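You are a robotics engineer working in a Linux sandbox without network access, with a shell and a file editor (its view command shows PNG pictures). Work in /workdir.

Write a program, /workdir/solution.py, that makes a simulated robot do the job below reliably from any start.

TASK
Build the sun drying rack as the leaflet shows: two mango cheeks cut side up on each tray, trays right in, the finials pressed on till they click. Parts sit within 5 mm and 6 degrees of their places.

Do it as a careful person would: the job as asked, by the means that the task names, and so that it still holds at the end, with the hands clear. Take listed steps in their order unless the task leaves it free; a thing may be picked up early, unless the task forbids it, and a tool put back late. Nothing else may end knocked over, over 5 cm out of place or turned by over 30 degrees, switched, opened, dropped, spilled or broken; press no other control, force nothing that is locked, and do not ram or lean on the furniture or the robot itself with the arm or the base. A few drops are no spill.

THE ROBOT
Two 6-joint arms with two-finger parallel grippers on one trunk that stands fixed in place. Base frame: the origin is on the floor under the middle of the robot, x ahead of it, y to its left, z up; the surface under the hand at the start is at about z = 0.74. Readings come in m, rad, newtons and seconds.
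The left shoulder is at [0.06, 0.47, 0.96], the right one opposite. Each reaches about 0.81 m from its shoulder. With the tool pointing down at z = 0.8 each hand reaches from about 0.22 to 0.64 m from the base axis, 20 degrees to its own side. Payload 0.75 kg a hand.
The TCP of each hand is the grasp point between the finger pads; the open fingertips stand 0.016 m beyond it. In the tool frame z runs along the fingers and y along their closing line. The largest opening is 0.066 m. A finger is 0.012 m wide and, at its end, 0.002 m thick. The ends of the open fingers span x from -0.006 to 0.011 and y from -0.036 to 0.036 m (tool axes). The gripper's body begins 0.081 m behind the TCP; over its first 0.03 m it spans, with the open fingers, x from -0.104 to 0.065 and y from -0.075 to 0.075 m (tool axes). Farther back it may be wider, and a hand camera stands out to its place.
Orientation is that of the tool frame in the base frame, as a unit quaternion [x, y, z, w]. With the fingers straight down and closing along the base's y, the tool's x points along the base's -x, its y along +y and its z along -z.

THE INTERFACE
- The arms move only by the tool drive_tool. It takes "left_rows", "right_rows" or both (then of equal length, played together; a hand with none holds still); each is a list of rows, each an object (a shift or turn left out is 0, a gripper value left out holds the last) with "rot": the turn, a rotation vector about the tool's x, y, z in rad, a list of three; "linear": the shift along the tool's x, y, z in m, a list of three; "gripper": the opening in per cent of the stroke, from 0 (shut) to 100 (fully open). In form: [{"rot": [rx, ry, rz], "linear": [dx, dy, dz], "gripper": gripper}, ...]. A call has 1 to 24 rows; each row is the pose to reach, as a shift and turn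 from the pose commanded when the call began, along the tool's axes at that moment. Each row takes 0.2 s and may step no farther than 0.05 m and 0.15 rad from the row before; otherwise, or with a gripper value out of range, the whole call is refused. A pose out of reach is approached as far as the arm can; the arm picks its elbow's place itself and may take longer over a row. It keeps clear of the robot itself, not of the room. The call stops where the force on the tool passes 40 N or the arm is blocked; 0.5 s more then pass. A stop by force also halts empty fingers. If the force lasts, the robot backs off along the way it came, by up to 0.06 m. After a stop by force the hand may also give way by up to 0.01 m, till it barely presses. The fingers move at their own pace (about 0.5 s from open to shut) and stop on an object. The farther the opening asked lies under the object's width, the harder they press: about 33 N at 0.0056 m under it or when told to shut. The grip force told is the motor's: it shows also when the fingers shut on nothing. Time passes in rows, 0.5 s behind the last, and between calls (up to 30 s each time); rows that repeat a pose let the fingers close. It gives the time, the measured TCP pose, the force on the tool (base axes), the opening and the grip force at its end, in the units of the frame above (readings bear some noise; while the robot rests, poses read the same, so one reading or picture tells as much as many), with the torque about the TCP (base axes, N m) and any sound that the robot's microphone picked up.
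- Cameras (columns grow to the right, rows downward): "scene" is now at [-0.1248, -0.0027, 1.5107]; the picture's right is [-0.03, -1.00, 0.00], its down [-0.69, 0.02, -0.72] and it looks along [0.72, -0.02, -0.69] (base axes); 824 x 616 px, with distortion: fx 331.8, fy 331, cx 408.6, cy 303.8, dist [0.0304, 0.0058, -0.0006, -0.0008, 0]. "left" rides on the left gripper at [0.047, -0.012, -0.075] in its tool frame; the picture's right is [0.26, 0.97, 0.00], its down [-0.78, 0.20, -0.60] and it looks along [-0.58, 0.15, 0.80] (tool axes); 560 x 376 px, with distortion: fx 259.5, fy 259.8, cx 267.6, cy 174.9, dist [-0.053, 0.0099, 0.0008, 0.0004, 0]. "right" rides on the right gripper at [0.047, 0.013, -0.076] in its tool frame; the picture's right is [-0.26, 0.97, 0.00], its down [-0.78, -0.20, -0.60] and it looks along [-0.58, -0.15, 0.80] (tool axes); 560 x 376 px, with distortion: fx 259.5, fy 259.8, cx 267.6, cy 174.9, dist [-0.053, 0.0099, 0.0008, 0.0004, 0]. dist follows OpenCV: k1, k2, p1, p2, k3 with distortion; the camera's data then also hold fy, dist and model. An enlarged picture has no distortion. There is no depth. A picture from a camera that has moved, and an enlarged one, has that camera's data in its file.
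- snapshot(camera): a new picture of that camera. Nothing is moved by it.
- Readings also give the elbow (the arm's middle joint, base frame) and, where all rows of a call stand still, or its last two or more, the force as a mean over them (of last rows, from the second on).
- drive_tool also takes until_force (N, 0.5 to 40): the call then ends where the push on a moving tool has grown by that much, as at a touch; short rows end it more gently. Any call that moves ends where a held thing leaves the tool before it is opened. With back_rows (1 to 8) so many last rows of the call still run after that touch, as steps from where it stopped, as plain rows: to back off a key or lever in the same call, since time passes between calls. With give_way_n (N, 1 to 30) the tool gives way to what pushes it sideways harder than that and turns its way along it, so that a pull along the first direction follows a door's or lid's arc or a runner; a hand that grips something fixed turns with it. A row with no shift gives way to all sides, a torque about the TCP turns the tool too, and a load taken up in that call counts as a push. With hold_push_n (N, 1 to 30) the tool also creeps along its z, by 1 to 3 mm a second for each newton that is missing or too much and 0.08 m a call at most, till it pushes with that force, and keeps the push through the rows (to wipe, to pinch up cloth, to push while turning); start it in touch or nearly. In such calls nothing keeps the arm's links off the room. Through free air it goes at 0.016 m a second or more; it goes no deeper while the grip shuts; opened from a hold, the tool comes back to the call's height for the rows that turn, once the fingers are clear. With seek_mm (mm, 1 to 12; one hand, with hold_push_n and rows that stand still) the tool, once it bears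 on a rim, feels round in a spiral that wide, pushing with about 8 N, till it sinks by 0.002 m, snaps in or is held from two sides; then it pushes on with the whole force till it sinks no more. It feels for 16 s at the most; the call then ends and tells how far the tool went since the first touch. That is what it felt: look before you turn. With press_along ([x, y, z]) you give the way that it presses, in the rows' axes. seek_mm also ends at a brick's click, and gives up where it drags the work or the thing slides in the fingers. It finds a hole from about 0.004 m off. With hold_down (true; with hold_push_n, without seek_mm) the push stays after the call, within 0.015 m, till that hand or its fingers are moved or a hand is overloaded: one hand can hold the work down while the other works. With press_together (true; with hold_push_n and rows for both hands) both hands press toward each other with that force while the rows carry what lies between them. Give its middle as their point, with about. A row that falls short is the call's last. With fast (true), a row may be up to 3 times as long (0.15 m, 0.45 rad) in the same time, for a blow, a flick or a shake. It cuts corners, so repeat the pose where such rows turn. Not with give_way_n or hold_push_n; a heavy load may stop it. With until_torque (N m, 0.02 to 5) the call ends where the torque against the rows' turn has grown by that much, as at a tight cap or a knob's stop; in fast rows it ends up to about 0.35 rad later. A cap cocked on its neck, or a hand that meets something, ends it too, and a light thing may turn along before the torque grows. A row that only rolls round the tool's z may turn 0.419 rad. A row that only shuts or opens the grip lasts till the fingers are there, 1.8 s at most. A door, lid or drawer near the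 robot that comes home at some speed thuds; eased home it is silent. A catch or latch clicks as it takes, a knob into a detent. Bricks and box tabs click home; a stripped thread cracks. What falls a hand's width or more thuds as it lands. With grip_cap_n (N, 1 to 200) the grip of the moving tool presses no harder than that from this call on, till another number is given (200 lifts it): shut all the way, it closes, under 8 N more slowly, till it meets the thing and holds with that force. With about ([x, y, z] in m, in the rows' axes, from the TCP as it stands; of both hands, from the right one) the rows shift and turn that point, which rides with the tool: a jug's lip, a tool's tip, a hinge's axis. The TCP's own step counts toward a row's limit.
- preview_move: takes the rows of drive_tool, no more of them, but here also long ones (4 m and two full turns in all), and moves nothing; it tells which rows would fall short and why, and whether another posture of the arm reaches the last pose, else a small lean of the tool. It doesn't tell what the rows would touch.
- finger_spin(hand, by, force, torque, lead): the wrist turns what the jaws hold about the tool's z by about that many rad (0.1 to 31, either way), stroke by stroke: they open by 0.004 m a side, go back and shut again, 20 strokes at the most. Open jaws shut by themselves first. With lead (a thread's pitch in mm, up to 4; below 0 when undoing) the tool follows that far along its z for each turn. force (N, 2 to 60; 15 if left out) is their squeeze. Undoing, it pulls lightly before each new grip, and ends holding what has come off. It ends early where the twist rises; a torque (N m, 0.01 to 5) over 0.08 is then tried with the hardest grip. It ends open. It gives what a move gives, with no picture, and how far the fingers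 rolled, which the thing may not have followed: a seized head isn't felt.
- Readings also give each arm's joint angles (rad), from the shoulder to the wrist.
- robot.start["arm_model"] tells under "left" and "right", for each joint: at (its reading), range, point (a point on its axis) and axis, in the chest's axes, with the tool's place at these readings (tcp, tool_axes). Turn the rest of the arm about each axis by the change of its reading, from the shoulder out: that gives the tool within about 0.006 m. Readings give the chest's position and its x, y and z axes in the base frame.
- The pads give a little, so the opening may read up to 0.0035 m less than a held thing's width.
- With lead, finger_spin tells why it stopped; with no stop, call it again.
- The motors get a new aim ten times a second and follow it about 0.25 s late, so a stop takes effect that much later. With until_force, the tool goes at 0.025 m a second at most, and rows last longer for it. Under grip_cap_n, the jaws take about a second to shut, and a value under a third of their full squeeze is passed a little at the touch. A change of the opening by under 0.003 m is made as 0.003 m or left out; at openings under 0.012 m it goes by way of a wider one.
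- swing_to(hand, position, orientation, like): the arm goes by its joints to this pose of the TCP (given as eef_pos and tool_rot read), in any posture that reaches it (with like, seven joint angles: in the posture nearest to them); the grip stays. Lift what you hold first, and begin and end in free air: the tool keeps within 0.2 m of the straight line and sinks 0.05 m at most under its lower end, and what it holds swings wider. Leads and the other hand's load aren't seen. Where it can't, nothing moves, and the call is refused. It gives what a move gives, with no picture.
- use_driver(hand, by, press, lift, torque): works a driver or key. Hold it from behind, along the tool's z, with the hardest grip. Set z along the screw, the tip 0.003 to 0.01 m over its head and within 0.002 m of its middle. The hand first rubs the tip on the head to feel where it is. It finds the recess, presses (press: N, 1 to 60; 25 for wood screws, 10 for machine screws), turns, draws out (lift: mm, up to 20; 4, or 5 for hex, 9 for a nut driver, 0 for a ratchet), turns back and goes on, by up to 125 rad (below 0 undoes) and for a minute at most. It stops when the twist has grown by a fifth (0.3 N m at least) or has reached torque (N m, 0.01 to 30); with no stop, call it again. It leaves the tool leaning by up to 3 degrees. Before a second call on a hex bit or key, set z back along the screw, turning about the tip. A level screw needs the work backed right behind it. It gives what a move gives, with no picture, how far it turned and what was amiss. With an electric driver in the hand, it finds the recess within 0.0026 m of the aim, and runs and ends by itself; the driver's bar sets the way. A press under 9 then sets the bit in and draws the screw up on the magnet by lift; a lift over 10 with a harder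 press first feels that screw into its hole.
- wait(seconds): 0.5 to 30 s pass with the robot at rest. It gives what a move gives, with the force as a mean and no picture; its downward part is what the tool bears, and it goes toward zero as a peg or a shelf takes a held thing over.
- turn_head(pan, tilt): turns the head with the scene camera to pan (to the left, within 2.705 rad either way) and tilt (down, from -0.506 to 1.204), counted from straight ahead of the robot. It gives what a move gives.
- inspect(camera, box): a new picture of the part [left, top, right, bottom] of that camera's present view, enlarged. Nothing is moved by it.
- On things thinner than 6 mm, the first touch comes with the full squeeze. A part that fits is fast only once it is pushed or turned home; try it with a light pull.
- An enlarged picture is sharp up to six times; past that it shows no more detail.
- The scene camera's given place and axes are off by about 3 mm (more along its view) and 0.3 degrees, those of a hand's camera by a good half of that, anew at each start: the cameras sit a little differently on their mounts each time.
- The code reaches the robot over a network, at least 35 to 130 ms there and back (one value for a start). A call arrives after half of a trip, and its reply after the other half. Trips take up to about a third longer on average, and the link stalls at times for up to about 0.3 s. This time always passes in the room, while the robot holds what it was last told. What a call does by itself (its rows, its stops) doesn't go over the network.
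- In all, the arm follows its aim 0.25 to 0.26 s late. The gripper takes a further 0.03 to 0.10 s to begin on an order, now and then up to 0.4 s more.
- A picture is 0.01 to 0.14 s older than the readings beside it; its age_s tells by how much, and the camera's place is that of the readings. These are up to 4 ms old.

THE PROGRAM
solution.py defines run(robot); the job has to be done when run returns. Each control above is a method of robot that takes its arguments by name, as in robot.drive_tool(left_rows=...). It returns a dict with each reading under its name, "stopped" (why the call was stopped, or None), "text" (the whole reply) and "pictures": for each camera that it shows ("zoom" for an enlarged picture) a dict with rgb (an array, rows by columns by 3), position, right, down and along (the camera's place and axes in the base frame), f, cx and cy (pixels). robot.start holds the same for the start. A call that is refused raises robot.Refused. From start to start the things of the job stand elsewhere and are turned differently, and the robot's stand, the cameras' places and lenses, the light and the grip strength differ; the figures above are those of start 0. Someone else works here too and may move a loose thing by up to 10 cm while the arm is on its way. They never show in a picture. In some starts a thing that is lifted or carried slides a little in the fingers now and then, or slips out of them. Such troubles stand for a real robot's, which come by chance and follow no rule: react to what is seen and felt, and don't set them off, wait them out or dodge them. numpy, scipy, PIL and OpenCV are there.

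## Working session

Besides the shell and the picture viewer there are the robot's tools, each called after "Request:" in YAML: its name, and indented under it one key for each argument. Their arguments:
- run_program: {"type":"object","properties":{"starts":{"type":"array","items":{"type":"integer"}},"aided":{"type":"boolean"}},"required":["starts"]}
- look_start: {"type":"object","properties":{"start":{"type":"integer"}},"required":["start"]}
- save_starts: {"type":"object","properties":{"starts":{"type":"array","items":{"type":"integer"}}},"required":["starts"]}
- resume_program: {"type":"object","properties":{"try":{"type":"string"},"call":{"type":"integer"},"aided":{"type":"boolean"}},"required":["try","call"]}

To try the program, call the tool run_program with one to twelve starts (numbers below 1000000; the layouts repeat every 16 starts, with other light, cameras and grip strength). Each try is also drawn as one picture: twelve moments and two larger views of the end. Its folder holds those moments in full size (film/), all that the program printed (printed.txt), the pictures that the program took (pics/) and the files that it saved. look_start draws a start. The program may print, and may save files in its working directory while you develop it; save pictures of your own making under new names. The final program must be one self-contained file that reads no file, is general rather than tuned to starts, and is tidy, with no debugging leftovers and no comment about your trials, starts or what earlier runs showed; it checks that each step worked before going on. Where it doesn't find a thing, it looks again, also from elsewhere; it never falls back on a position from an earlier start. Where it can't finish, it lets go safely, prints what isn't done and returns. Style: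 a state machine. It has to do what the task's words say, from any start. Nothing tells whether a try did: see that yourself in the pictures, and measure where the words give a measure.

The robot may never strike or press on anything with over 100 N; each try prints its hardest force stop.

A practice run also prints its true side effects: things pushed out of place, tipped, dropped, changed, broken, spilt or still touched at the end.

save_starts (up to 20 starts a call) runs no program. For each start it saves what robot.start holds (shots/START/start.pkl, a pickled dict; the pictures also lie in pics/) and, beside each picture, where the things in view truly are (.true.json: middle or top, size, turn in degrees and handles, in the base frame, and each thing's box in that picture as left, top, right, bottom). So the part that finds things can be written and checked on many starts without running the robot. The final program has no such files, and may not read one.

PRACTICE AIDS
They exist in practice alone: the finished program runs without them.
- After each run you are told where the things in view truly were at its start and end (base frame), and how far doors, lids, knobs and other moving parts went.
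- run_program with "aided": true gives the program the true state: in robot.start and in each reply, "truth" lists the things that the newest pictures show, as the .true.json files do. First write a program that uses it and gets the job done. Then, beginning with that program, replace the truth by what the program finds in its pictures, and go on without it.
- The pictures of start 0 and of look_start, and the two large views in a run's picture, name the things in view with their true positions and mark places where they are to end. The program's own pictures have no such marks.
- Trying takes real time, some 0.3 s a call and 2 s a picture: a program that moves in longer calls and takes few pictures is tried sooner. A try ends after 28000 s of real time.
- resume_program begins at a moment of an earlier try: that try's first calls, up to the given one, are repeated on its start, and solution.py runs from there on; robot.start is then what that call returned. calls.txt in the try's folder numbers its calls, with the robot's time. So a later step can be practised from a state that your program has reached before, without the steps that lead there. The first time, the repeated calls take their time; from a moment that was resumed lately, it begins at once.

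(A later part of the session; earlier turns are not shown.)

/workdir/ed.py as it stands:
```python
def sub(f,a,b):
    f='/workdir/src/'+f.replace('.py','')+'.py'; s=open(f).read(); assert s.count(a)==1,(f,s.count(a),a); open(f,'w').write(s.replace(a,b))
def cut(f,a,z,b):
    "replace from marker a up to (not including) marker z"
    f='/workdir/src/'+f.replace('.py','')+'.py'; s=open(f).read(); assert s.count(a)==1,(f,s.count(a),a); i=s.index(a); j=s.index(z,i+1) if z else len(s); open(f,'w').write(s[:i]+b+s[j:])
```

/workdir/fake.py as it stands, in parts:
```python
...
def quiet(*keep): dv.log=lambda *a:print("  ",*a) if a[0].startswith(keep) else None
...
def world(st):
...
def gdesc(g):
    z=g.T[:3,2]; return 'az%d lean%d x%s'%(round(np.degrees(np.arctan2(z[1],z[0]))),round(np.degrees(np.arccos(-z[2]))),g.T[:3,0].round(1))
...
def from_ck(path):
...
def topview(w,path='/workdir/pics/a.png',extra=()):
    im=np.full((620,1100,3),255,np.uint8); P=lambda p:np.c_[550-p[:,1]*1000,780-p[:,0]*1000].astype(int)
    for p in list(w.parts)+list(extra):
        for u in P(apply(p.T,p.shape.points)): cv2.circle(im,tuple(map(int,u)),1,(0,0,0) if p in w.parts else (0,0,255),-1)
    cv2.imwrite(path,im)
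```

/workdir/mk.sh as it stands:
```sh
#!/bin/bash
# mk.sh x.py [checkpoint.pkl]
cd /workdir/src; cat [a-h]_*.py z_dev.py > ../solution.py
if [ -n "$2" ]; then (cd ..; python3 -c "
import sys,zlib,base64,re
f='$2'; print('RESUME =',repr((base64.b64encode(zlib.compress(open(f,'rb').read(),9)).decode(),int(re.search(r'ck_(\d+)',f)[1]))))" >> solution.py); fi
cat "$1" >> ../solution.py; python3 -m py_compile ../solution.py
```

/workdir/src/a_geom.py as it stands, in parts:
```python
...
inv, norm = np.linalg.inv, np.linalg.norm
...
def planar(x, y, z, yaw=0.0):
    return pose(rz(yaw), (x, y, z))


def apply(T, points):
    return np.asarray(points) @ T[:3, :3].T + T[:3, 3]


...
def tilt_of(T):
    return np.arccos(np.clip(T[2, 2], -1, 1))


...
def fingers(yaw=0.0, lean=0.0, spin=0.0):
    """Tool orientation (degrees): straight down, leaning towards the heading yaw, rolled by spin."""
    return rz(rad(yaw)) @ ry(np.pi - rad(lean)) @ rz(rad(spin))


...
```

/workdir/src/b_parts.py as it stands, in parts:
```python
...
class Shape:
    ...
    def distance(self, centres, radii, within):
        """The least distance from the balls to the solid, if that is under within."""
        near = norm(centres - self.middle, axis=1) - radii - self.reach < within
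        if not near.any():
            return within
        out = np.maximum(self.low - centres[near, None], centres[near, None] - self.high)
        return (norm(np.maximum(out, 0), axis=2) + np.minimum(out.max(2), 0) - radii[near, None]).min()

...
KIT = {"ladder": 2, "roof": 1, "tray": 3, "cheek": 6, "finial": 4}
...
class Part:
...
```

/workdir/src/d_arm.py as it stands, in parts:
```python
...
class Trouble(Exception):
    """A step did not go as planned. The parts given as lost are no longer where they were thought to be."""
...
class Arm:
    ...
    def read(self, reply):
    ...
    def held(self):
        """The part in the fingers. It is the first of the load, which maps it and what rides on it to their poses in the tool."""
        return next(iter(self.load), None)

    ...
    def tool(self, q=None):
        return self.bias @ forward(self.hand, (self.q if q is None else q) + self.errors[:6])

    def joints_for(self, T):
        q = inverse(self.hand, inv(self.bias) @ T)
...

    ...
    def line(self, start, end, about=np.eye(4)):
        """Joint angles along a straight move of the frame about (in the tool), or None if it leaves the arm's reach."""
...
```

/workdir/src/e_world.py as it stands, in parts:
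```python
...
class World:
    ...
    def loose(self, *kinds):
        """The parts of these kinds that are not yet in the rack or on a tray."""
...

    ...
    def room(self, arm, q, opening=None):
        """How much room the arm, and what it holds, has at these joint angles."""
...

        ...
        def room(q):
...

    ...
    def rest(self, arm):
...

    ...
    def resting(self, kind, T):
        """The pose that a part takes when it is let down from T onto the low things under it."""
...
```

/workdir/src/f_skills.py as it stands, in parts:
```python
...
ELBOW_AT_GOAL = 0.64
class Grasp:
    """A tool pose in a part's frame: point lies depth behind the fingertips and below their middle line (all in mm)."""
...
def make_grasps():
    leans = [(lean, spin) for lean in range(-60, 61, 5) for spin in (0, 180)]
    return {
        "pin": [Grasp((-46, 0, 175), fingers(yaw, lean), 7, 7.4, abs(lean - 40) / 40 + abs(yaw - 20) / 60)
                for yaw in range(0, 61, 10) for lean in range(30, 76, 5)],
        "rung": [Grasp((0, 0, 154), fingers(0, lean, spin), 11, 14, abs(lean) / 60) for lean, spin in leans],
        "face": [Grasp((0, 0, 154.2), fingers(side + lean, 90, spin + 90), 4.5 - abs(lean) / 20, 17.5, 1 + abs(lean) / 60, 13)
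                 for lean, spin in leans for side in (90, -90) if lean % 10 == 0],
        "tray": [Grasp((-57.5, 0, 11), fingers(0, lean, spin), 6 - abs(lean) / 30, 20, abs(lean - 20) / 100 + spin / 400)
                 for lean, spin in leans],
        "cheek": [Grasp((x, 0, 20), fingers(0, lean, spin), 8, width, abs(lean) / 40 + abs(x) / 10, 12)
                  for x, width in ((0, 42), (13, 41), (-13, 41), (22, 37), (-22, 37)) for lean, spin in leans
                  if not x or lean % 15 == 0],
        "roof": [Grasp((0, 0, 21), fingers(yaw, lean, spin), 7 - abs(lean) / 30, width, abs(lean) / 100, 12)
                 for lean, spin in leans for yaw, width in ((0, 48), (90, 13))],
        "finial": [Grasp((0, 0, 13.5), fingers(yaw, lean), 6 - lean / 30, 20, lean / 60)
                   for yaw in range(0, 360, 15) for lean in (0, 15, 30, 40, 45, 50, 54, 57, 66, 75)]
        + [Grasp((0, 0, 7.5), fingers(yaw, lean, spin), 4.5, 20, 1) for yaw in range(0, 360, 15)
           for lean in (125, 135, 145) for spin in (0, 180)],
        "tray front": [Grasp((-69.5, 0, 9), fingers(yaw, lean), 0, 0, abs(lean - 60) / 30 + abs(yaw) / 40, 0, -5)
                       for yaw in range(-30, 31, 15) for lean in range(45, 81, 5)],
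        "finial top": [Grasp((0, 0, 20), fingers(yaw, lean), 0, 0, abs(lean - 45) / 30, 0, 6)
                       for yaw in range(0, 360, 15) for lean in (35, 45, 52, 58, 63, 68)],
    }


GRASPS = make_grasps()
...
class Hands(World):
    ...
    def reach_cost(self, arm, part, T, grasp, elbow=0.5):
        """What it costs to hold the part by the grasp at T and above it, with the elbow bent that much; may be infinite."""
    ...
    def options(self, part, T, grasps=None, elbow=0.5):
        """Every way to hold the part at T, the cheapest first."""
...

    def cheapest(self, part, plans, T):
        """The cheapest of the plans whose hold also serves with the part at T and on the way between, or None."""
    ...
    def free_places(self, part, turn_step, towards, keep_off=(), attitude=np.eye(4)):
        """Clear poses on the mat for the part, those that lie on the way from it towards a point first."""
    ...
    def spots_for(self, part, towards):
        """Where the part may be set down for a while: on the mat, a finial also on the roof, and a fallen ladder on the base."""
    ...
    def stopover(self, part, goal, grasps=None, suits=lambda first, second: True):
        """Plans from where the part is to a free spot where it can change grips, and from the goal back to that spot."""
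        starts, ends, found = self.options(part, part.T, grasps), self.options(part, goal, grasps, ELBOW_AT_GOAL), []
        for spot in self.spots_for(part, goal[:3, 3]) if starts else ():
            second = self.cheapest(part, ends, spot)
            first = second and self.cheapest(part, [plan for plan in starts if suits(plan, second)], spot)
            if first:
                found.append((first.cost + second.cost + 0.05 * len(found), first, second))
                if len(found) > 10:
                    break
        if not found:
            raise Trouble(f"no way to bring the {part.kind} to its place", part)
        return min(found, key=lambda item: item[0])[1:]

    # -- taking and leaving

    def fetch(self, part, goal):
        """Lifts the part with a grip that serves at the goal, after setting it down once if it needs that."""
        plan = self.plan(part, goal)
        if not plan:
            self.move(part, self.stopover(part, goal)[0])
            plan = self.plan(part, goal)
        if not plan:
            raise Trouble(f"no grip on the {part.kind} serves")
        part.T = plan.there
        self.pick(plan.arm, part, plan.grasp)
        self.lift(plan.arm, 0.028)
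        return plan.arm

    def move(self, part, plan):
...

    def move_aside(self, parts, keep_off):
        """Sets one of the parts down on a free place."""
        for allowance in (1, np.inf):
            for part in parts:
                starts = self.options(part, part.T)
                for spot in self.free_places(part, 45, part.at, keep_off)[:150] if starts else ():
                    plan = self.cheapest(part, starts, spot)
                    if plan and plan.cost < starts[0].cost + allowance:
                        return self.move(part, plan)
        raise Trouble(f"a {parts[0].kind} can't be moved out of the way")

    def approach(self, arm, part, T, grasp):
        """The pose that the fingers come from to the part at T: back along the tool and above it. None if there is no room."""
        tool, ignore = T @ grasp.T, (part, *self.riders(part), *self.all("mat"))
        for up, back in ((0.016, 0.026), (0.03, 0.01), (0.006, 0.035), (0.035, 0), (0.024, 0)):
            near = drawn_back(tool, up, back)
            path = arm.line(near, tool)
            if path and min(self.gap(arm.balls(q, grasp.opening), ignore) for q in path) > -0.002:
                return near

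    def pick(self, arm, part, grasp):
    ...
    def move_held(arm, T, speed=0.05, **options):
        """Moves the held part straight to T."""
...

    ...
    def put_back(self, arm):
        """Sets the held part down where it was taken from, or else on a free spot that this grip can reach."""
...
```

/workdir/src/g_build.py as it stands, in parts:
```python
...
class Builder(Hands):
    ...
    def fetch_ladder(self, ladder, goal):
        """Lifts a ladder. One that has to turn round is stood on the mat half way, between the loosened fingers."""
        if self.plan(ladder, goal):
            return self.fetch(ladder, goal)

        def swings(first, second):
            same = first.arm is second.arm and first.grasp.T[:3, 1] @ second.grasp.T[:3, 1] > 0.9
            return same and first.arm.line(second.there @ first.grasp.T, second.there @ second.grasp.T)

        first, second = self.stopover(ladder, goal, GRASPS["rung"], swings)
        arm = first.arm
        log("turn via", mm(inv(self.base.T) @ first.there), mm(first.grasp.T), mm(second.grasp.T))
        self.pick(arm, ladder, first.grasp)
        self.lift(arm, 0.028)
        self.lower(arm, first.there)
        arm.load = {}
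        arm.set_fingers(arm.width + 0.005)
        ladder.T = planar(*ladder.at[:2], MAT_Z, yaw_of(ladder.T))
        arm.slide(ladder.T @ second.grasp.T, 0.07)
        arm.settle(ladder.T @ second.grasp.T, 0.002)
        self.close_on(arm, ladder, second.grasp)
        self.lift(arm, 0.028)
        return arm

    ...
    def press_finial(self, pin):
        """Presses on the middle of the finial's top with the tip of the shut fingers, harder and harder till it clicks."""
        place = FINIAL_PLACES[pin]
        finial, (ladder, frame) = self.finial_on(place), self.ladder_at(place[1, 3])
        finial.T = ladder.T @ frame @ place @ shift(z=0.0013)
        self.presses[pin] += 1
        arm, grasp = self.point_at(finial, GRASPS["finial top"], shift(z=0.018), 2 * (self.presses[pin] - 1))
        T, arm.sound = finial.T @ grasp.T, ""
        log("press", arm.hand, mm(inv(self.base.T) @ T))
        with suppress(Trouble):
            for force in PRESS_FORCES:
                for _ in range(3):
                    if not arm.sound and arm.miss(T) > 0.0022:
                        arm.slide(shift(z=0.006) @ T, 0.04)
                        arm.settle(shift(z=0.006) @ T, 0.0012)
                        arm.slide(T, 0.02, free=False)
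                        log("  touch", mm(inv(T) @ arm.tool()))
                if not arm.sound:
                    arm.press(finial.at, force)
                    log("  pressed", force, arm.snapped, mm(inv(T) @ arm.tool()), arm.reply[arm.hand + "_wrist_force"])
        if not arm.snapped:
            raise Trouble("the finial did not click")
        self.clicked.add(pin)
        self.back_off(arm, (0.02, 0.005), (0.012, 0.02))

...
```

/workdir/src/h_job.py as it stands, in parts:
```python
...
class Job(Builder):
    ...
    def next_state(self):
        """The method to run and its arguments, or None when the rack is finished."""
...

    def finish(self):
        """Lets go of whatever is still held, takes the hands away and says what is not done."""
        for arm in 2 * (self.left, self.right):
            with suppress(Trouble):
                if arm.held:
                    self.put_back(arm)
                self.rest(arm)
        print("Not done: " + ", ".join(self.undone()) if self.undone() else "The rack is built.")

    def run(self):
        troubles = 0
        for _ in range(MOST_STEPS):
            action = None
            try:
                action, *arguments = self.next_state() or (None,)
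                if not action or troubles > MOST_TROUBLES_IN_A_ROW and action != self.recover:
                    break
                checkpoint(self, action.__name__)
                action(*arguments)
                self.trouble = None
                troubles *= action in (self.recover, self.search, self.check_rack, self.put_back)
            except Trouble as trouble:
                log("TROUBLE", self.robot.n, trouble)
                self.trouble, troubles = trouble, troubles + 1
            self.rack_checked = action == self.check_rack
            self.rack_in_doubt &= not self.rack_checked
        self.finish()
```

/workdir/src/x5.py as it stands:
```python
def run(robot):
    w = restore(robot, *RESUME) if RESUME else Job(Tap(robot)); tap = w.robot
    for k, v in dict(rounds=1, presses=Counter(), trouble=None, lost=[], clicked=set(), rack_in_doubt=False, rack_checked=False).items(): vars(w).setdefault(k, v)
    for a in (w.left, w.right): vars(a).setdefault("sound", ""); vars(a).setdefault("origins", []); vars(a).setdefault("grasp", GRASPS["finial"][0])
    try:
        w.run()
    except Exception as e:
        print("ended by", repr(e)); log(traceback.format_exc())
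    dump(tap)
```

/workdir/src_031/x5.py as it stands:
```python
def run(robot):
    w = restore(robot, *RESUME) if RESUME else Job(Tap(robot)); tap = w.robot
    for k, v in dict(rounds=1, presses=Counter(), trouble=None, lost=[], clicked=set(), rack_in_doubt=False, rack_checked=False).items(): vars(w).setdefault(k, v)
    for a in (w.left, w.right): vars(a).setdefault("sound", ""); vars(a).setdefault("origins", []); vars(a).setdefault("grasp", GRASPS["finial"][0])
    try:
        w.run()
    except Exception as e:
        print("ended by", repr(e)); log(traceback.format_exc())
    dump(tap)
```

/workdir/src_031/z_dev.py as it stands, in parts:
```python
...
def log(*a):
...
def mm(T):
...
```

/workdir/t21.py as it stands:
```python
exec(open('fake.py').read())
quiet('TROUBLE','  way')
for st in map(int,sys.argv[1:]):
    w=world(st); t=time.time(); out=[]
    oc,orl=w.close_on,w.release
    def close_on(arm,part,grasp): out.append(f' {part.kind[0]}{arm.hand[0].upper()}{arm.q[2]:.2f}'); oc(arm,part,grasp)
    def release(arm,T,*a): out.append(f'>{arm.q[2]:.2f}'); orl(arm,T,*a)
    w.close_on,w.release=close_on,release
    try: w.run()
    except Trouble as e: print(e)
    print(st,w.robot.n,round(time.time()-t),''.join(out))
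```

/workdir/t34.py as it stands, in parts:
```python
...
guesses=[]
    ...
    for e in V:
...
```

```bash
cd /workdir && ./mk.sh x5.py && (python3 t21.py 0 1 2 3 4 5 6 7 > o1.txt 2>&1 &) ; python3 t21.py 8 9 10 11 12 13 14 15 > o2.txt 2>&1; sleep 20; cut -c1-420 o1.txt o2.txt
```

```text
The rack is built.
0 384 29  lR1.78>0.88 lR0.99 lR1.52>0.93 cR1.23>1.32 fL1.33>1.45 fL1.16>1.21 tL1.70>0.86 tR0.87>1.43 cR1.32>1.01 cR1.66>0.81 tR1.43>0.87 tL2.33>1.08 tR1.43>0.83 tR0.83>1.43 cR1.74>1.08 cR1.97>0.81 tR1.43>0.83 tL2.15>0.88 tR0.86>1.46 cR2.16>1.10 cR1.73>0.81 tR1.46>0.86 rR1.09>1.31 rR2.08>0.84 fR0.96>0.94 fL2.17>0.90 fR1.05>1.21 fL2.18>0.89
   TROUBLE 15 the right arm can't reach
   TROUBLE 16 the right arm can't reach
   TROUBLE 16 the right arm can't reach
   TROUBLE 16 the right arm can't reach
   TROUBLE 16 the right arm can't reach
   TROUBLE 16 the right arm can't reach
   TROUBLE 16 the right arm can't reach
   TROUBLE 16 the right arm can't reach
Not done: a ladder, tray 1 with its cheeks, tray 2 with its cheeks, tray 3 with its cheeks, the roof, a finial, a finial, a finial, a finial
1 18 3  lR1.80>0.89
The rack is built.
2 348 23  lR1.78>0.88 lR0.95 lR1.58>0.95 cR1.23>1.44 tL1.70>0.86 tR0.87>1.43 cR1.44>1.01 cR1.86>0.81 tR1.43>0.87 tL2.33>1.08 tR1.43>0.83 tR0.83>1.43 cR1.66>1.01 cR1.98>0.81 tR1.43>0.83 tL2.15>0.88 tR0.86>1.46 cR1.91>1.08 cR2.20>0.81 tR1.46>0.86 rR1.00>0.73 fR1.19>0.94 fL2.24>0.90 fR0.93>1.46 fL2.20>0.89
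     way left 0.014
     way left 0.009
     way right 0.009
     way right 0.009
     way right 0.009
     way left 0.004
     way right 0.009
     way right 0.009
The rack is built.
3 367 28  lR1.94>1.21 lR0.97>0.96 cR1.83>1.90 fL0.93>1.21 tL1.41>0.92 tR1.70>1.25 tR1.25>1.70 cR1.90>1.48 cR1.83>1.22 tR1.70>1.25 tL2.43>0.92 tR1.70>1.21 tR1.21>1.70 cR2.32>1.48 cR2.08>1.22 tR1.70>1.21 tL2.25>0.71 tR1.14>1.70 cR2.44>1.54 cR2.13>1.22 tR1.70>1.14 rR1.58>0.88 fR1.13>1.04 fL2.25>0.90 fR0.82>1.25 fR1.08>0.97
     way left 0.014
     way left 0.009
     way right 0.009
     way right 0.009
     way right 0.009
     way left 0.004
     way right 0.009
     way right 0.009
The rack is built.
4 356 26  lR1.94>1.21 lR0.97>0.96 cR1.71>1.56 tL1.41>0.92 tR1.70>1.25 tR1.25>1.70 cR1.70>1.48 cR2.08>1.22 tR1.70>1.25 tL2.43>0.92 tR1.70>1.21 tR1.21>1.70 cR2.05>1.48 cR2.32>1.22 tR1.70>1.21 tL2.25>0.71 tR1.14>1.70 cR2.07>1.53 cR2.52>1.27 tR1.70>1.14 rR1.31>0.88 fR1.06>1.04 fL2.24>0.90 fR1.02>1.59 fR1.06>1.05
The rack is built.
5 422 47  lR1.65>0.93 lR0.92 lR0.93>0.88 fL0.85>1.12 tL1.32>0.87 tR1.43>1.50 tR1.55>0.91 tR0.92>1.55 cR1.72>1.03 cR1.51>0.88 tR1.55>0.91 tL2.33>0.84 tR1.11>1.50 tR1.55>0.87 tR0.87>1.55 cR1.63>1.03 cR1.91>0.88 tR1.55>0.87 tL1.76>0.84 tR1.11>1.50 tR1.59>0.92 tR0.92>1.59 cR2.13>1.11 cR1.72>0.90 tR1.59>0.92 rR0.87>1.68 rR2.21>0.89 fR1.20>0.90 fL1.65>0.85 fL0.98>0.76 fR0.90>1.35 fL1.90>0.91
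The rack is built.
6 337 23  lR1.78>0.88 lR0.84 lR1.10>0.93 fL0.91>1.08 tL1.70>0.86 tR0.87>1.43 cR1.68>1.01 cR1.35>0.81 tR1.43>0.87 tL1.73>0.84 tR0.83>1.43 cR1.76>1.01 cR2.29>0.81 tR1.43>0.83 tL2.15>0.88 tR0.86>1.46 cR1.91>1.08 cR2.38>0.78 tR1.46>0.86 rR1.16>0.84 fR1.04>0.94 fL2.38>0.90 fR1.20>1.21 fL2.04>0.89
The rack is built.
7 350 23  lR1.78>0.88 lR0.95 lR1.10>0.95 fL0.97>1.05 tL1.70>0.86 tR0.87>1.43 cR1.33>1.08 cR1.66>0.81 tR1.43>0.87 tL2.33>1.08 tR1.43>0.83 tR0.83>1.43 cR1.76>1.01 cR1.98>0.81 tR1.43>0.83 tL2.15>0.88 tR0.86>1.46 cR1.91>1.08 cR2.20>0.81 tR1.46>0.86 rR1.19>0.73 fR1.31>0.94 fL2.11>0.90 fR0.90>1.21 fL2.08>0.89
The rack is built.
8 350 26  lR1.78>0.88 lR0.99 lR1.73>0.93 cR1.30>1.57 tL1.70>0.86 tR0.87>1.43 cR1.57>1.01 cR1.35>0.81 tR1.43>0.87 tL2.33>1.08 tR1.43>0.83 tR0.83>1.43 cR2.11>1.01 cR1.69>0.81 tR1.43>0.83 tL2.15>0.88 tR0.86>1.46 cR1.91>1.10 cR2.20>0.81 tR1.46>0.86 rR2.04>0.84 fR1.38>0.94 fL2.24>0.90 fR1.02>1.21 fL2.25>0.89
The rack is built.
9 348 25  lR1.78>0.88 lR0.84 lR0.99>0.93 cR1.31>1.57 tL1.70>0.86 tR0.87>1.43 cR1.57>1.01 cR1.35>0.81 tR1.43>0.87 tL2.33>1.08 tR1.43>0.83 tR0.83>1.43 cR1.95>1.01 cR1.69>0.81 tR1.43>0.83 tL2.15>0.88 tR0.86>1.46 cR2.31>1.08 cR1.89>0.81 tR1.46>0.86 rR2.04>0.84 fR1.19>0.94 fL2.38>0.90 fR0.83>1.21 fL1.97>0.89
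The rack is built.
10 371 22  lR1.77>1.00 lR0.88 lR1.42>0.98 cR1.55>1.68 tL1.26>0.80 tR1.63>1.10 tR1.10>1.63 cR1.69>1.28 cR1.72>1.06 tR1.63>1.10 tL2.34>0.80 tR1.63>1.06 tR1.06>1.63 cR1.85>1.28 cR2.15>0.99 tR1.63>1.06 tL1.77>0.80 tR1.63>0.99 tR0.99>1.63 cR1.95>1.34 cR2.25>0.99 tR1.63>0.99 rR1.62>0.89 fR1.28>0.86 fL2.12>0.87 fR1.06>1.38 fL2.16>1.02
The rack is built.
11 367 24  lR1.78>0.88 lR0.99 lR1.57>0.93 fL0.86>1.05 tL1.70>0.86 tR0.87>1.43 cR1.26>1.01 cR1.66>0.81 tR1.43>0.87 tL2.33>1.08 tR1.43>0.83 tR0.83>1.43 cR1.76>1.01 cR1.98>0.81 tR1.43>0.83 tL2.15>0.88 tR0.86>1.46 cR1.91>1.10 cR2.42>0.78 tR1.46>0.86 rR0.92>1.33 rR2.08>0.84 fR1.04>0.94 fL2.44>0.90 fR0.81>1.06 fL1.97>0.89
The rack is built.
12 353 22  lR1.78>0.88 lR0.99 lR2.06>0.93 cR1.15>1.53 tL1.70>0.86 tR0.87>1.43 cR1.53>1.01 cR1.74>0.91 tR1.43>0.87 tL2.33>1.08 tR1.43>0.83 tR0.83>1.43 cR1.76>1.01 cR1.98>0.81 tR1.43>0.83 tL2.15>0.88 tR0.86>1.46 cR1.91>1.10 cR2.20>0.81 tR1.46>0.86 rR2.04>0.84 fR1.19>0.94 fL2.23>0.90 fL1.91>0.84 fL2.18>0.89
     way left 0.014
     way left 0.009
     way right 0.009
     way right 0.009
     way right 0.009
     way left 0.009
     way right 0.009
     way right 0.009
     way right 0.009
The rack is built.
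13 380 28  lR1.94>1.21 lR0.97>0.96 cR1.87>1.96 fL1.11>1.36 tL1.41>0.92 tR1.70>1.25 tR1.25>1.70 cR1.64>1.48 cR1.94>1.22 tR1.70>1.25 tL2.43>0.92 tR1.70>1.21 tR1.21>1.70 cR2.05>1.48 cR2.32>1.22 tR1.70>1.21 tL0.76>0.78 tR1.70>1.14 tR1.14>1.70 cR2.12>1.53 cR2.44>1.22 tR1.70>1.14 rR1.06>0.88 fR0.95>1.04 fL2.34>0.90 fR0.89>1.20 fL2.05>0.95
     way left 0.014
     way left 0.004
     way right 0.009
     way right 0.009
     way left 0.004
     way right 0.009
     way right 0.009
The rack is built.
14 348 26  lR1.94>1.21 lR0.97>0.96 cR1.76>1.92 tL1.41>0.92 tR1.70>1.25 tR1.25>1.70 cR1.70>1.48 cR2.05>1.22 tR1.70>1.25 tL1.54>0.76 tR1.21>1.70 cR2.05>1.48 cR2.32>1.22 tR1.70>1.21 tL2.25>0.71 tR1.14>1.70 cR2.15>1.53 cR2.44>1.22 tR1.70>1.14 rR1.40>0.95 fR1.51>1.18 fL2.29>0.90 fR1.06>1.59 fR0.93>1.05
     way left 0.014
     way left 0.009
     way right 0.009
     way right 0.009
     way right 0.009
     way left 0.004
     way right 0.009
     way right 0.009
The rack is built.
15 356 27  lR1.94>1.21 lR0.97>0.96 cR1.57>1.70 tL1.41>0.92 tR1.70>1.25 tR1.25>1.70 cR1.70>1.48 cR2.08>1.22 tR1.70>1.25 tL2.43>0.92 tR1.70>1.21 tR1.21>1.70 cR2.05>1.48 cR2.32>1.22 tR1.70>1.21 tL2.25>0.71 tR1.14>1.70 cR2.15>1.53 cR2.44>1.22 tR1.70>1.14 rR1.73>0.95 fR1.48>1.17 fL2.43>0.90 fR1.19>1.59 fL2.04>0.95
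```

```bash
cd /workdir && cat > t38.py <<'E'
exec(open('fake.py').read())
quiet('TROUBLE','  way','turn','pick')
w=world(int(sys.argv[1]))
for _ in range(3):
    a,*args=w.next_state(); print(a.__name__,[mm(x) if isinstance(x,np.ndarray) else (x.kind,mm(x.T)) for x in args])
    try: a(*args)
    except Trouble: traceback.print_exc(); break
E
python3 t38.py 1; grep -n "turn via\|pick ladder" runs/030_start33/log.txt | head
```

```text
stand_ladder [('ladder', array([ 525., -152.,  750.,    0.,    0.,    0.])), array([ 0., 65., 10.,  0.,  0.,  0.])]
   pick ladder right grasp [-50.   -1.5 183.2 -24.4 138.2   8.9]
stand_ladder [('ladder', array([ 525., -217.,  750.,    0.,    0.,    0.])), array([  0., -65.,  10.,   0.,   0., 180.])]
26:pick ladder right grasp [-50.0 -1.5 183.2 | -24.4 138.2 8.9]
44:turn via [-93.6 -157.4 -0.0 | 0.0 -0.0 -90.0] [-2.0 -0.0 159.0 | 180.0 0.0 0.0] [-0.2 -0.0 159.4 | -177.3 -0.0 31.3]
45:pick ladder right grasp [-2.0 -0.0 159.0 | 180.0 0.0 0.0]Traceback (most recent call last):
  File "/workdir/t38.py", line 6, in <module>
    try: a(*args)
         ~^^^^^^^
  File "<string>", line 126, in stand_ladder
  File "<string>", line 92, in fetch_ladder
  File "<string>", line 163, in fetch
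  File "<string>", line 198, in pick
  File "<string>", line 107, in travel
dv.Trouble: the right arm can't reach
```

```bash
cd /workdir && python3 - <<'E'
from ed import *
sub('f_skills.py',"path = arm.line(near, tool)","path = arm.line(tool, near)")
E
for d in runs/030_start*; do echo $d $(grep  "turn via\|pick ladder" $d/log.txt | cut -c1-70 | tail -1); done
cat > t38.py <<'E'
exec(open('fake.py').read())
quiet('TROUBLE','  way','turn','pick')
for st in sys.argv[1:]:
  w=world(int(st)); print(st)
  for _ in range(2):
    a,*args=w.next_state()
    try: a(*args)
    except Trouble: traceback.print_exc(); break
E
python3 t38.py 1 3 4 5 10 13 0
```

```text
runs/030_start32 pick ladder right grasp [-2.8 -0.0 158.6 | 179.3 0.0 15.7]
runs/030_start33 pick ladder right grasp [-2.0 -0.0 159.0 | 180.0 0.0 0.0]
runs/030_start34 pick ladder right grasp [-2.4 -0.0 158.8 | 179.8 0.0 7.9]
runs/030_start35 pick ladder right grasp [-2.0 -0.0 159.0 | 180.0 0.0 0.0]
runs/030_start36 pick ladder right grasp [-2.0 -0.0 159.0 | 180.0 0.0 0.0]
runs/030_start37 pick ladder right grasp [0.2 0.0 159.4 | 0.0 160.0 0.0]
runs/030_start38 pick ladder right grasp [-2.4 -0.0 158.8 | 179.8 0.0 7.9]
runs/030_start39 pick ladder right grasp [-2.8 -0.0 158.6 | 179.3 0.0 15.7]
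runs/030_start40
runs/030_start41 pick ladder right grasp [-2.8 -0.0 158.6 | 179.3 0.0 15.7]
runs/030_start42 pick ladder right grasp [-2.0 -0.0 159.0 | 180.0 0.0 0.0]
runs/030_start43 pick ladder right grasp [-2.4 -0.0 158.8 | 179.8 0.0 7.9]
1
   pick ladder right grasp [-50.   -1.5 183.2 -24.4 138.2   8.9]
   pick ladder right grasp [  -0.6   -0.   159.3 -178.5   -0.    23.5]
3
   pick ladder right grasp [-50.   -1.5 183.2 -24.4 138.2   8.9]
   pick ladder right grasp [   2.8    0.   158.6   -0.  -170.    -0. ]
4
   pick ladder right grasp [-50.   -1.5 183.2 -24.4 138.2   8.9]
   pick ladder right grasp [   2.8    0.   158.6   -0.  -170.    -0. ]
5
   pick ladder right grasp [-50.3  -2.5 182.8 -35.2 131.2  14.6]
   turn via [-122.  -55.    0.    0.    0.  -60.] [ -3.2  -0.  158.3 178.5   0.   23.5] [   1.2   -0.   159.2 -171.7   -0.    54.1]
   pick ladder right grasp [ -3.2  -0.  158.3 178.5   0.   23.5]
10
   pick ladder right grasp [-50.   -1.5 183.2 -24.4 138.2   8.9]
   turn via [-106.  -59.    0.   -0.   -0.  -90.] [ -2.  -0. 159. 180.   0.   0.] [   0.3   -0.   159.4 -175.7   -0.    39. ]
   pick ladder right grasp [ -2.  -0. 159. 180.   0.   0.]
13
   pick ladder right grasp [-50.   -1.5 183.2 -24.4 138.2   8.9]
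   pick ladder right grasp [   2.8    0.   158.6   -0.  -170.    -0. ]
0
   pick ladder right grasp [-51.3  -1.9 182.3 -22.6 128.4  10.6]
   turn via [ -88. -143.    0.   -0.   -0.  -90.] [ -2.8  -0.  158.6 179.3   0.   15.7] [   1.2   -0.   159.2 -171.7   -0.    54.1]
   pick ladder right grasp [ -2.8  -0.  158.6 179.3   0.   15.7]
```

```bash
cd /workdir && grep -c "turn via" runs/030_start*/log.txt; grep "turn via\|pick ladder" runs/030_start35/log.txt runs/032_start6[7-8]/log.txt | cut -c1-170
cat > t39.py <<'E'
exec(open('fake.py').read())
quiet('TROUBLE','  way','turn','pick')
for st in sys.argv[1:]:
  w=world(int(st)); print(st)
  a,*args=w.next_state(); a(*args)
  oc=w.right.follow
  def follow(path,*a,**k):
      if w.right.held:
        Ts=[w.right.tool(q)@w.right.grip for q in path]
        print('  carry',len(path),'max tilt',round(np.degrees(max(tilt_of(T) for T in Ts))),'q',np.round(path[0],2),np.round(path[-1],2), 'room',round(min(w.room(w.right,q) for q in path),3))
      oc(path,*a,**k)
  w.right.follow=follow
  a,*args=w.next_state(); a(*args)
E
python3 t39.py 1 3
```

```text
runs/030_start32/log.txt:1
runs/030_start33/log.txt:1
runs/030_start34/log.txt:1
runs/030_start35/log.txt:1
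runs/030_start36/log.txt:1
runs/030_start37/log.txt:1
runs/030_start38/log.txt:1
runs/030_start39/log.txt:1
runs/030_start40/log.txt:0
runs/030_start41/log.txt:1
runs/030_start42/log.txt:1
runs/030_start43/log.txt:1
runs/030_start35/log.txt:pick ladder right grasp [-50.0 -1.5 183.2 | -24.4 138.2 8.9]
runs/030_start35/log.txt:turn via [-102.0 -46.6 -0.0 | 0.0 -0.0 -90.0] [-2.0 -0.0 159.0 | 180.0 0.0 0.0] [-1.1 -0.0 159.3 | -179.3 -0.0 15.7]
runs/030_start35/log.txt:pick ladder right grasp [-2.0 -0.0 159.0 | 180.0 0.0 0.0]
runs/032_start67/log.txt:pick ladder right grasp [-50.0 -1.5 183.2 | -24.4 138.2 8.9]
runs/032_start67/log.txt:pick ladder right grasp [2.8 0.0 158.6 | -0.0 -170.0 -0.0]
runs/032_start67/log.txt:pick ladder right grasp [10.2 -9.1 154.2 | 37.9 -104.1 -104.1]
runs/032_start67/log.txt:pick ladder right grasp [2.8 0.0 158.6 | -0.0 -170.0 -0.0]
runs/032_start68/log.txt:pick ladder right grasp [-50.0 -1.5 183.2 | -24.4 138.2 8.9]
runs/032_start68/log.txt:pick ladder right grasp [2.8 0.0 158.6 | -0.0 -170.0 -0.0]
runs/032_start68/log.txt:pick ladder right grasp [-48.5 -4.3 182.8 | -69.2 119.8 28.7]
runs/032_start68/log.txt:pick ladder right grasp [2.8 0.0 158.6 | -0.0 -170.0 -0.0]
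1
   pick ladder right grasp [-50.   -1.5 183.2 -24.4 138.2   8.9]
   pick ladder right grasp [  -0.6   -0.   159.3 -178.5   -0.    23.5]
  carry 5 max tilt 0 q [ 0.46  0.92  0.61  0.12  1.85 -2.67] [ 0.46  0.94  0.49  0.12  1.94 -2.65] room 0.004
  carry 57 max tilt 0 q [ 0.46  0.94  0.49  0.13  1.94 -2.63] [ 0.76  0.85  0.66 -0.18  1.45  0.76] room 0.022
  carry 2 max tilt 0 q [ 0.76  0.84  0.67 -0.18  1.44  0.77] [ 0.76  0.84  0.69 -0.18  1.42  0.77] room 0.017
  carry 5 max tilt 0 q [ 0.76  0.84  0.69 -0.18  1.42  0.77] [ 0.76  0.84  0.73 -0.18  1.38  0.78] room 0.005
  carry 3 max tilt 0 q [ 0.76  0.84  0.73 -0.18  1.38  0.78] [ 0.76  0.84  0.75 -0.18  1.36  0.78] room -0.001
3
   pick ladder right grasp [-50.   -1.5 183.2 -24.4 138.2   8.9]
   pick ladder right grasp [   2.8    0.   158.6   -0.  -170.    -0. ]
  carry 5 max tilt 0 q [0.38 0.73 0.96 0.07 1.61 0.38] [0.38 0.72 0.9  0.07 1.69 0.39] room 0.004
  carry 57 max tilt 9 q [0.39 0.72 0.9  0.06 1.69 0.37] [ 0.67  0.71  0.9  -0.11  1.4  -2.46] room 0.019
  carry 2 max tilt 0 q [ 0.67  0.71  0.91 -0.11  1.39 -2.45] [ 0.67  0.71  0.92 -0.11  1.38 -2.45] room 0.017
  carry 5 max tilt 0 q [ 0.67  0.71  0.92 -0.11  1.37 -2.45] [ 0.67  0.72  0.95 -0.11  1.34 -2.45] room 0.005
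  carry 3 max tilt 0 q [ 0.67  0.72  0.95 -0.11  1.34 -2.45] [ 0.67  0.72  0.96 -0.11  1.32 -2.45] room -0.001
```

```bash
cd /workdir && ls runs/031_start61/ck_* | tail -14; grep -n "TROUBLE\|INJECT" runs/031_start61/log.txt | tail -12 | cut -c1-160; cat > t40.py <<'E'
exec(open('fake.py').read())
quiet('TROUBLE','  way','turn','pick')
def load(p):
    w=from_ck(glob.glob(p+'*')[0])
    for a in (w.left,w.right): vars(a).setdefault('snags',[])
    vars(w).setdefault('ladder_place',None); return w
if __name__=='__main__':
  w=load(sys.argv[1]); topview(w)
  for p in w.parts: print(p.kind,mm(p.T))
  for t in w.loose('tray'): print(mm(t.T),[(o.arm.hand,gdesc(o.grasp),round(o.cost,1)) for o in w.options(t,t.T)][:8])
E
python3 t40.py runs/031_start61/ck_0606
```

```text
runs/031_start61/ck_0626_recover.pkl
runs/031_start61/ck_0626_search.pkl
runs/031_start61/ck_0626_slide_in.pkl
runs/031_start61/ck_0636_recover.pkl
runs/031_start61/ck_0636_search.pkl
runs/031_start61/ck_0636_slide_in.pkl
runs/031_start61/ck_0646_recover.pkl
runs/031_start61/ck_0646_search.pkl
runs/031_start61/ck_0646_slide_in.pkl
runs/031_start61/ck_0656_recover.pkl
runs/031_start61/ck_0656_search.pkl
runs/031_start61/ck_0656_slide_in.pkl
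runs/031_start61/ck_0666_recover.pkl
runs/031_start61/ck_0666_slide_in.pkl
236:TROUBLE 473 the right arm was stopped: out of reach
274:INJECT 523 tray 3 [343.2 -68.5 791.5 | 0.4 -0.0 -0.7]
275:TROUBLE 525 the tray slipped (injected)
313:INJECT 593 tray 1 [422.8 124.7 788.9 | 0.1 0.4 -0.3]
314:TROUBLE 595 the tray slipped (injected)
319:TROUBLE 606 no way to bring the tray to its place
324:TROUBLE 616 no way to bring the tray to its place
329:TROUBLE 626 no way to bring the tray to its place
334:TROUBLE 636 no way to bring the tray to its place
339:TROUBLE 646 no way to bring the tray to its place
344:TROUBLE 656 no way to bring the tray to its place
349:TROUBLE 666 no way to bring the tray to its place
ladder [520.1  -5.8 757.8  -0.   -0.1  -0.6]
ladder [ 519.2 -136.3  758.    -0.2    0.   179.4]
base [519.3 -71.5 748.    0.    0.   -0.7]
mat [519.7 -71.9 748.   -0.    0.   -0.6]
holder [ 522.1 -206.5  748.     0.    -0.    -0.6]
holder [ 521.4 -271.6  748.    -0.    -0.    -0.6]
roof [ 579.2 -396.4  748.    -0.    -0.    13.6]
tray [502.1 -70.7 785.7  -0.1  -0.   -0.6]
finial [371.9 141.8 748.   -0.   -0.  -38.1]
finial [332.2 172.2 748.    0.   -0.  -21.4]
finial [311.   69.2 748.   -0.   -0.  -35. ]
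cheek [ 403.8 -445.7  748.    -0.    -0.   -70.3]
cheek [518.8 -44.1 789.7  -0.1  -0.   -0.6]
cheek [ 316.3 -445.   748.    -0.    -0.   -81.8]
finial [422.4  16.5 747.4  -0.1  -0.3 -69.8]
cheek [518.4 -98.4 789.8  -0.1  -0.   -1.7]
tray [501.4 -69.8 832.2  -0.1  -0.1  -0.7]
cheek [518.8 -96.3 835.5  -0.2   0.1  -0.8]
cheek [518.9 -44.7 835.2  -0.4   0.1  -1.1]
```

View /workdir/pics/a.png

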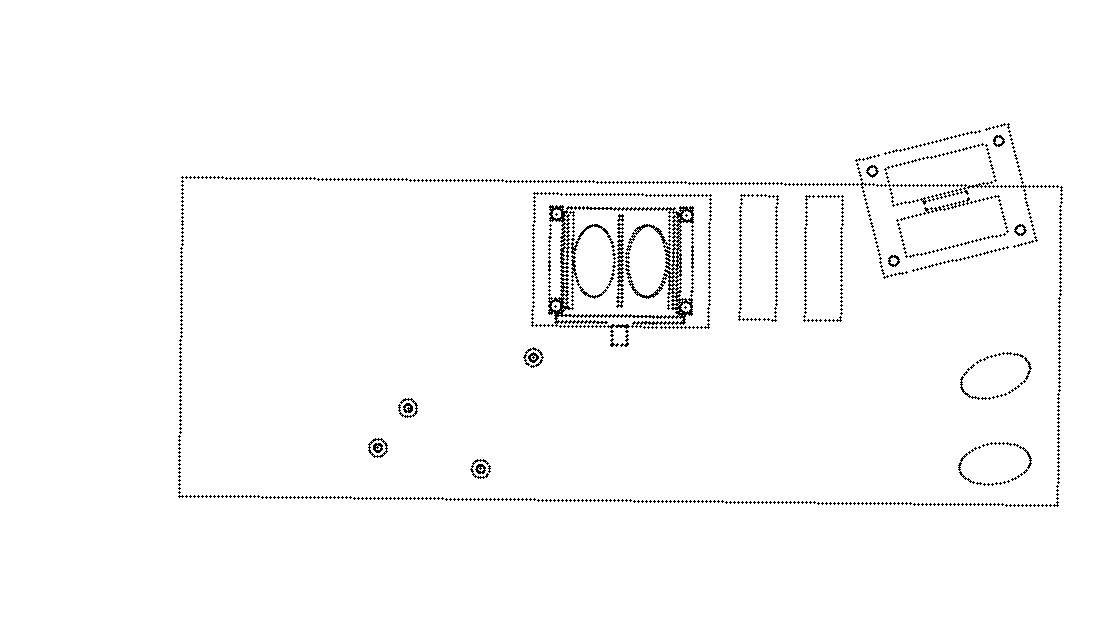

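```bash
cd /workdir && python3 t40.py runs/031_start61/ck_0626_slide | tail -2; cat > t41.py <<'E'
exec(open('t40.py').read().split("if __name__")[0])
w=load(sys.argv[1]); t=w.loose('tray')[0]; topview(w)
for arm in (w.left,w.right):
  for g in GRASPS['tray']:
    q=arm.joints_for(t.T@g.T)
    if q is None: continue
    balls=arm.balls(q,g.opening); 
    gaps={f'{p.kind}{i}':round(p.shape.distance(apply(inv(p.T),balls[:,:3]),balls[:,3],1),3) for i,p in enumerate(w.parts) if p is not t and p.kind!='mat'}
    k=min(gaps,key=gaps.get); print(arm.hand,gdesc(g),q.round(2),k,gaps[k],w.reach_cost(arm,t,t.T,g))
E
python3 t41.py runs/031_start61/ck_0626_slide | awk 'NR%3==0'
```

```text
tray [426.5 121.6 748.6   0.2   0.2   0.7]
[426.5 121.6 748.6   0.2   0.2   0.7] []
left az180 lean35 x[-0.8  0.   0.6] [-0.68  1.03  1.01 -0.34  1.63 -0.63] finial8 -0.007 inf
left az180 lean30 x[ 0.9  0.  -0.5] [-0.7   0.95  1.13 -0.3   1.52  2.51] finial8 -0.007 inf
left az180 lean20 x[-0.9  0.   0.3] [-0.74  0.85  1.28 -0.21  1.32 -0.67] finial8 -0.007 inf
left az180 lean15 x[ 1.   0.  -0.3] [-0.77  0.79  1.37 -0.16  1.21  2.43] finial8 -0.007 inf
left az180 lean5 x[-1.   0.   0.1] [-0.81  0.72  1.5  -0.04  1.02 -0.8 ] finial8 -0.006 inf
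left az0 lean0 x[1. 0. 0.] [-0.85  0.68  1.58  0.04  0.93  2.26] finial8 -0.006 inf
left az0 lean10 x[-1.   0.  -0.2] [-0.91  0.63  1.68  0.24  0.77 -1.08] finial8 -0.006 inf
left az0 lean15 x[1.  0.  0.3] [-0.95  0.61  1.74  0.38  0.7   1.9 ] finial8 -0.006 inf
left az0 lean25 x[-0.9  0.  -0.4] [-1.01  0.6   1.82  0.72  0.64 -1.59] finial8 -0.006 inf
left az0 lean30 x[0.9 0.  0.5] [-1.05  0.6   1.87  0.92  0.63  1.33] finial8 -0.007 inf
left az0 lean40 x[-0.8  0.  -0.6] [-1.11  0.63  1.92  1.26  0.69 -2.17] finial8 -0.007 inf
left az0 lean45 x[0.7 0.  0.7] [-1.15  0.65  1.94  1.4   0.75  0.8 ] finial8 -0.007 inf
left az0 lean55 x[-0.6  0.  -0.8] [-1.2   0.71  1.96  1.59  0.91 -2.56] finial8 -0.007 inf
left az0 lean60 x[0.5 0.  0.9] [-1.23  0.76  1.96  1.66  0.99  0.48] finial8 -0.007 inf
```

```bash
cd /workdir && cp -r src src_032 && python3 - <<'E'
from ed import *
sub('f_skills.py','''        "cheek": [Grasp((x, 0, 20)''','''        "tray rim": [Grasp((x, y, 10), fingers(0, lean, spin), 6 - abs(lean) / 8, 4, 2 + abs(x) / 50, 12)
                     for x in (0, -15, 30) for y in (-55, 55) for lean, spin in leans if lean in (-15, 0, 15)],
        "cheek": [Grasp((x, 0, 20)''')
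cut('f_skills.py','''        """Plans from where the part is to a free spot''','''        for spot in self.spots_for(part, goal''','''        """Plans from where the part is to a spot where it can change grips, and from the goal back to that spot; or None."""
        starts, ends, found = self.options(part, part.T, grasps), self.options(part, goal, grasps, ELBOW_AT_GOAL), []
''')
cut('f_skills.py','''        if not found:
            raise Trouble(f"no way to bring''','''    # -- taking and leaving''','''        return min(found, key=lambda item: item[0])[1:] if found else None

''')
sub('f_skills.py','''        if not plan:
            self.move(part, self.stopover(part, goal)[0])
            plan = self.plan(part, goal)
        if not plan:
            raise Trouble(f"no grip on the {part.kind} serves")
''','''        if not plan:
            plans = self.stopover(part, goal)
            if plans:
                self.move(part, plans[0])
            else:
                self.make_room(part)
            plan = self.plan(part, goal)
        if not plan:
            raise Trouble(f"no grip on the {part.kind} serves", part)
''')
cut('f_skills.py','''    def move_aside(self''','''    def approach(self''','''    def move_aside(self, parts, keep_off):
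        """Sets one of the parts down on a free place."""
        for allowance in (1, np.inf):
            for part in parts:
                starts = self.options(part, part.T, GRASPS[part.kind] + GRASPS.get(part.kind + " rim", []))
                for spot in self.free_places(part, 45, part.at, keep_off)[:150] if starts else ():
                    plan = self.cheapest(part, starts, spot)
                    if plan and plan.cost < starts[0].cost + allowance:
                        return self.move(part, plan)
        raise Trouble(f"a {parts[0].kind} can't be moved out of the way", *parts)

    def make_room(self, part):
        """Parts a part from what hems in the place where it is gripped, by moving that or the part itself."""
        spot = (part.T @ GRASPS[part.kind][0].T)[:3, 3]
        gaps = {other: other.shape.distance(apply(inv(other.T), [spot]), np.zeros(1), 1)
                for other in self.loose(*KIT) if other is not part and other.kind != "ladder"}
        neighbours = sorted((other for other in gaps if gaps[other] < 0.05), key=gaps.get)
        self.move_aside([*neighbours, part], [Part("tray", planar(*spot))])

''')
sub('g_build.py','''        first, second = self.stopover(ladder, goal, GRASPS["rung"], swings)
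        arm = first.arm
''','''        first, second = self.stopover(ladder, goal, GRASPS["rung"], swings) or (None, None)
        if not first:
            raise Trouble("no way to turn the ladder round", ladder)
        arm = first.arm
''')
sub('h_job.py','''            with suppress(Trouble):
                plan, self.ladder_place = self.stopover(ladder, self.base.T @ self.ladder_place)[0], None
                return self.move, ladder, plan
''','''            plans = self.stopover(ladder, self.base.T @ self.ladder_place)
            if plans:
                self.ladder_place = None
                return self.move, ladder, plans[0]
''')
E
cat > t42.py <<'E'
exec(open('t40.py').read().split("if __name__")[0])
w=load(sys.argv[1]); quiet('TROUBLE','  way','turn','pick','  put'); t=time.time(); w.run(); print(time.time()-t)
E
python3 t42.py runs/031_start61/ck_0626_slide
```

```text
   pick tray left grasp [  2. -55.  20.   0. 180.   0.]
     put [ 0.  0.  0.  0.  0. -0.]
   pick tray left grasp [-58.3   0.   21.7   0.  165.    0. ]
     way left 0.004
     put [ 0. -0.  0.  0. -0. -0.]
   pick tray right grasp [-58.3   0.   21.7   0.  165.    0. ]
     way right 0.009
   pick tray right grasp [-58.3   0.   21.7   0.  165.    0. ]
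     way right 0.009
     put [-0.  0.  0.  0. -0. -0.]
   pick cheek right grasp [  1.3   0.   28.1   0.  175.    0. ]
     put [-0.  0.  0. -0.  0.  0.]
   pick cheek right grasp [ -2.  -0.  28. 180.   0.   0.]
     put [-0.  0.  0.  0.  0. -0.]
   pick tray right grasp [-58.3   0.   21.7   0.  165.    0. ]
     way right 0.009
   pick roof right grasp [  -0.    -3.3   30.7 -110.4  110.4   29.6]
   pick finial right grasp [ -5.6  -1.5  23.5 -18.3 139.    6.7]
   pick finial right grasp [ -4.1  -4.1  23.5 -54.3 131.   19.7]
   pick finial right grasp [ -0.8  -0.2  24.2 -21.6 163.7   2.8]
   pick finial left grasp [ -1.    3.6  24.   93.9 122.4 -25.2]
The rack is built.
17.38545536994934
```

```bash
cd /workdir && python3 - <<'E'
from ed import *
cut('h_job.py','''    def finish(self):''','''        print("Not done''','''    def let_go(self, arm):
        """Puts the held part back, or else lowers it onto whatever lies under it."""
        with suppress(Trouble):
            return self.put_back(arm)
        if arm.held:
            with suppress(Trouble):
                self.move_held(arm, self.resting(arm.held.kind, arm.held.T), 0.025, free=False, until_force=12)
        if arm.held:
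            self.release(arm, arm.held.T)

    def finish(self):
        """Lets go of whatever is still held, takes the hands away and says what is not done."""
        for arm in 2 * (self.left, self.right):
            with suppress(Exception):
                if arm.held:
                    self.let_go(arm)
                self.rest(arm)
''')
sub('h_job.py','''            except Trouble as trouble:
                log("TROUBLE", self.robot.n, trouble)
                self.trouble, troubles = trouble, troubles + 1
''','''            except Exception as error:
                log("TROUBLE", self.robot.n, error if isinstance(error, Trouble) else "BUG " + traceback.format_exc())
                self.trouble, troubles = error if isinstance(error, Trouble) else Trouble(repr(error)), troubles + 1
''')
E
./mk.sh x5.py; python3 t21.py 1 | cut -c1-400; (python3 t34.py 030_start32 030_start33 030_start35 030_start37 030_start42 028_start23 > o1.txt 2>&1 &)
```

```text
     way left 0.014
     way left 0.014
     way right 0.009
     way right 0.009
     way right 0.009
     way right 0.009
     way right 0.009
The rack is built.
1 334 31  lR1.80>0.89 lR0.63>0.75 cR1.37>1.46 tL1.72>0.87 tR0.95>1.46 cR1.53>1.24 cR1.94>0.89 tR1.46>0.95 tL2.59>0.71 tR0.90>1.46 cR1.96>1.24 cR2.22>0.89 tR1.46>0.90 tL2.28>1.02 tR0.81>1.46 cR2.11>1.29 cR2.40>0.89 tR1.46>0.81 rR1.25>0.92 fR0.98>0.89 fL2.42>1.02 fR1.03>1.58 fL2.04>0.87
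```

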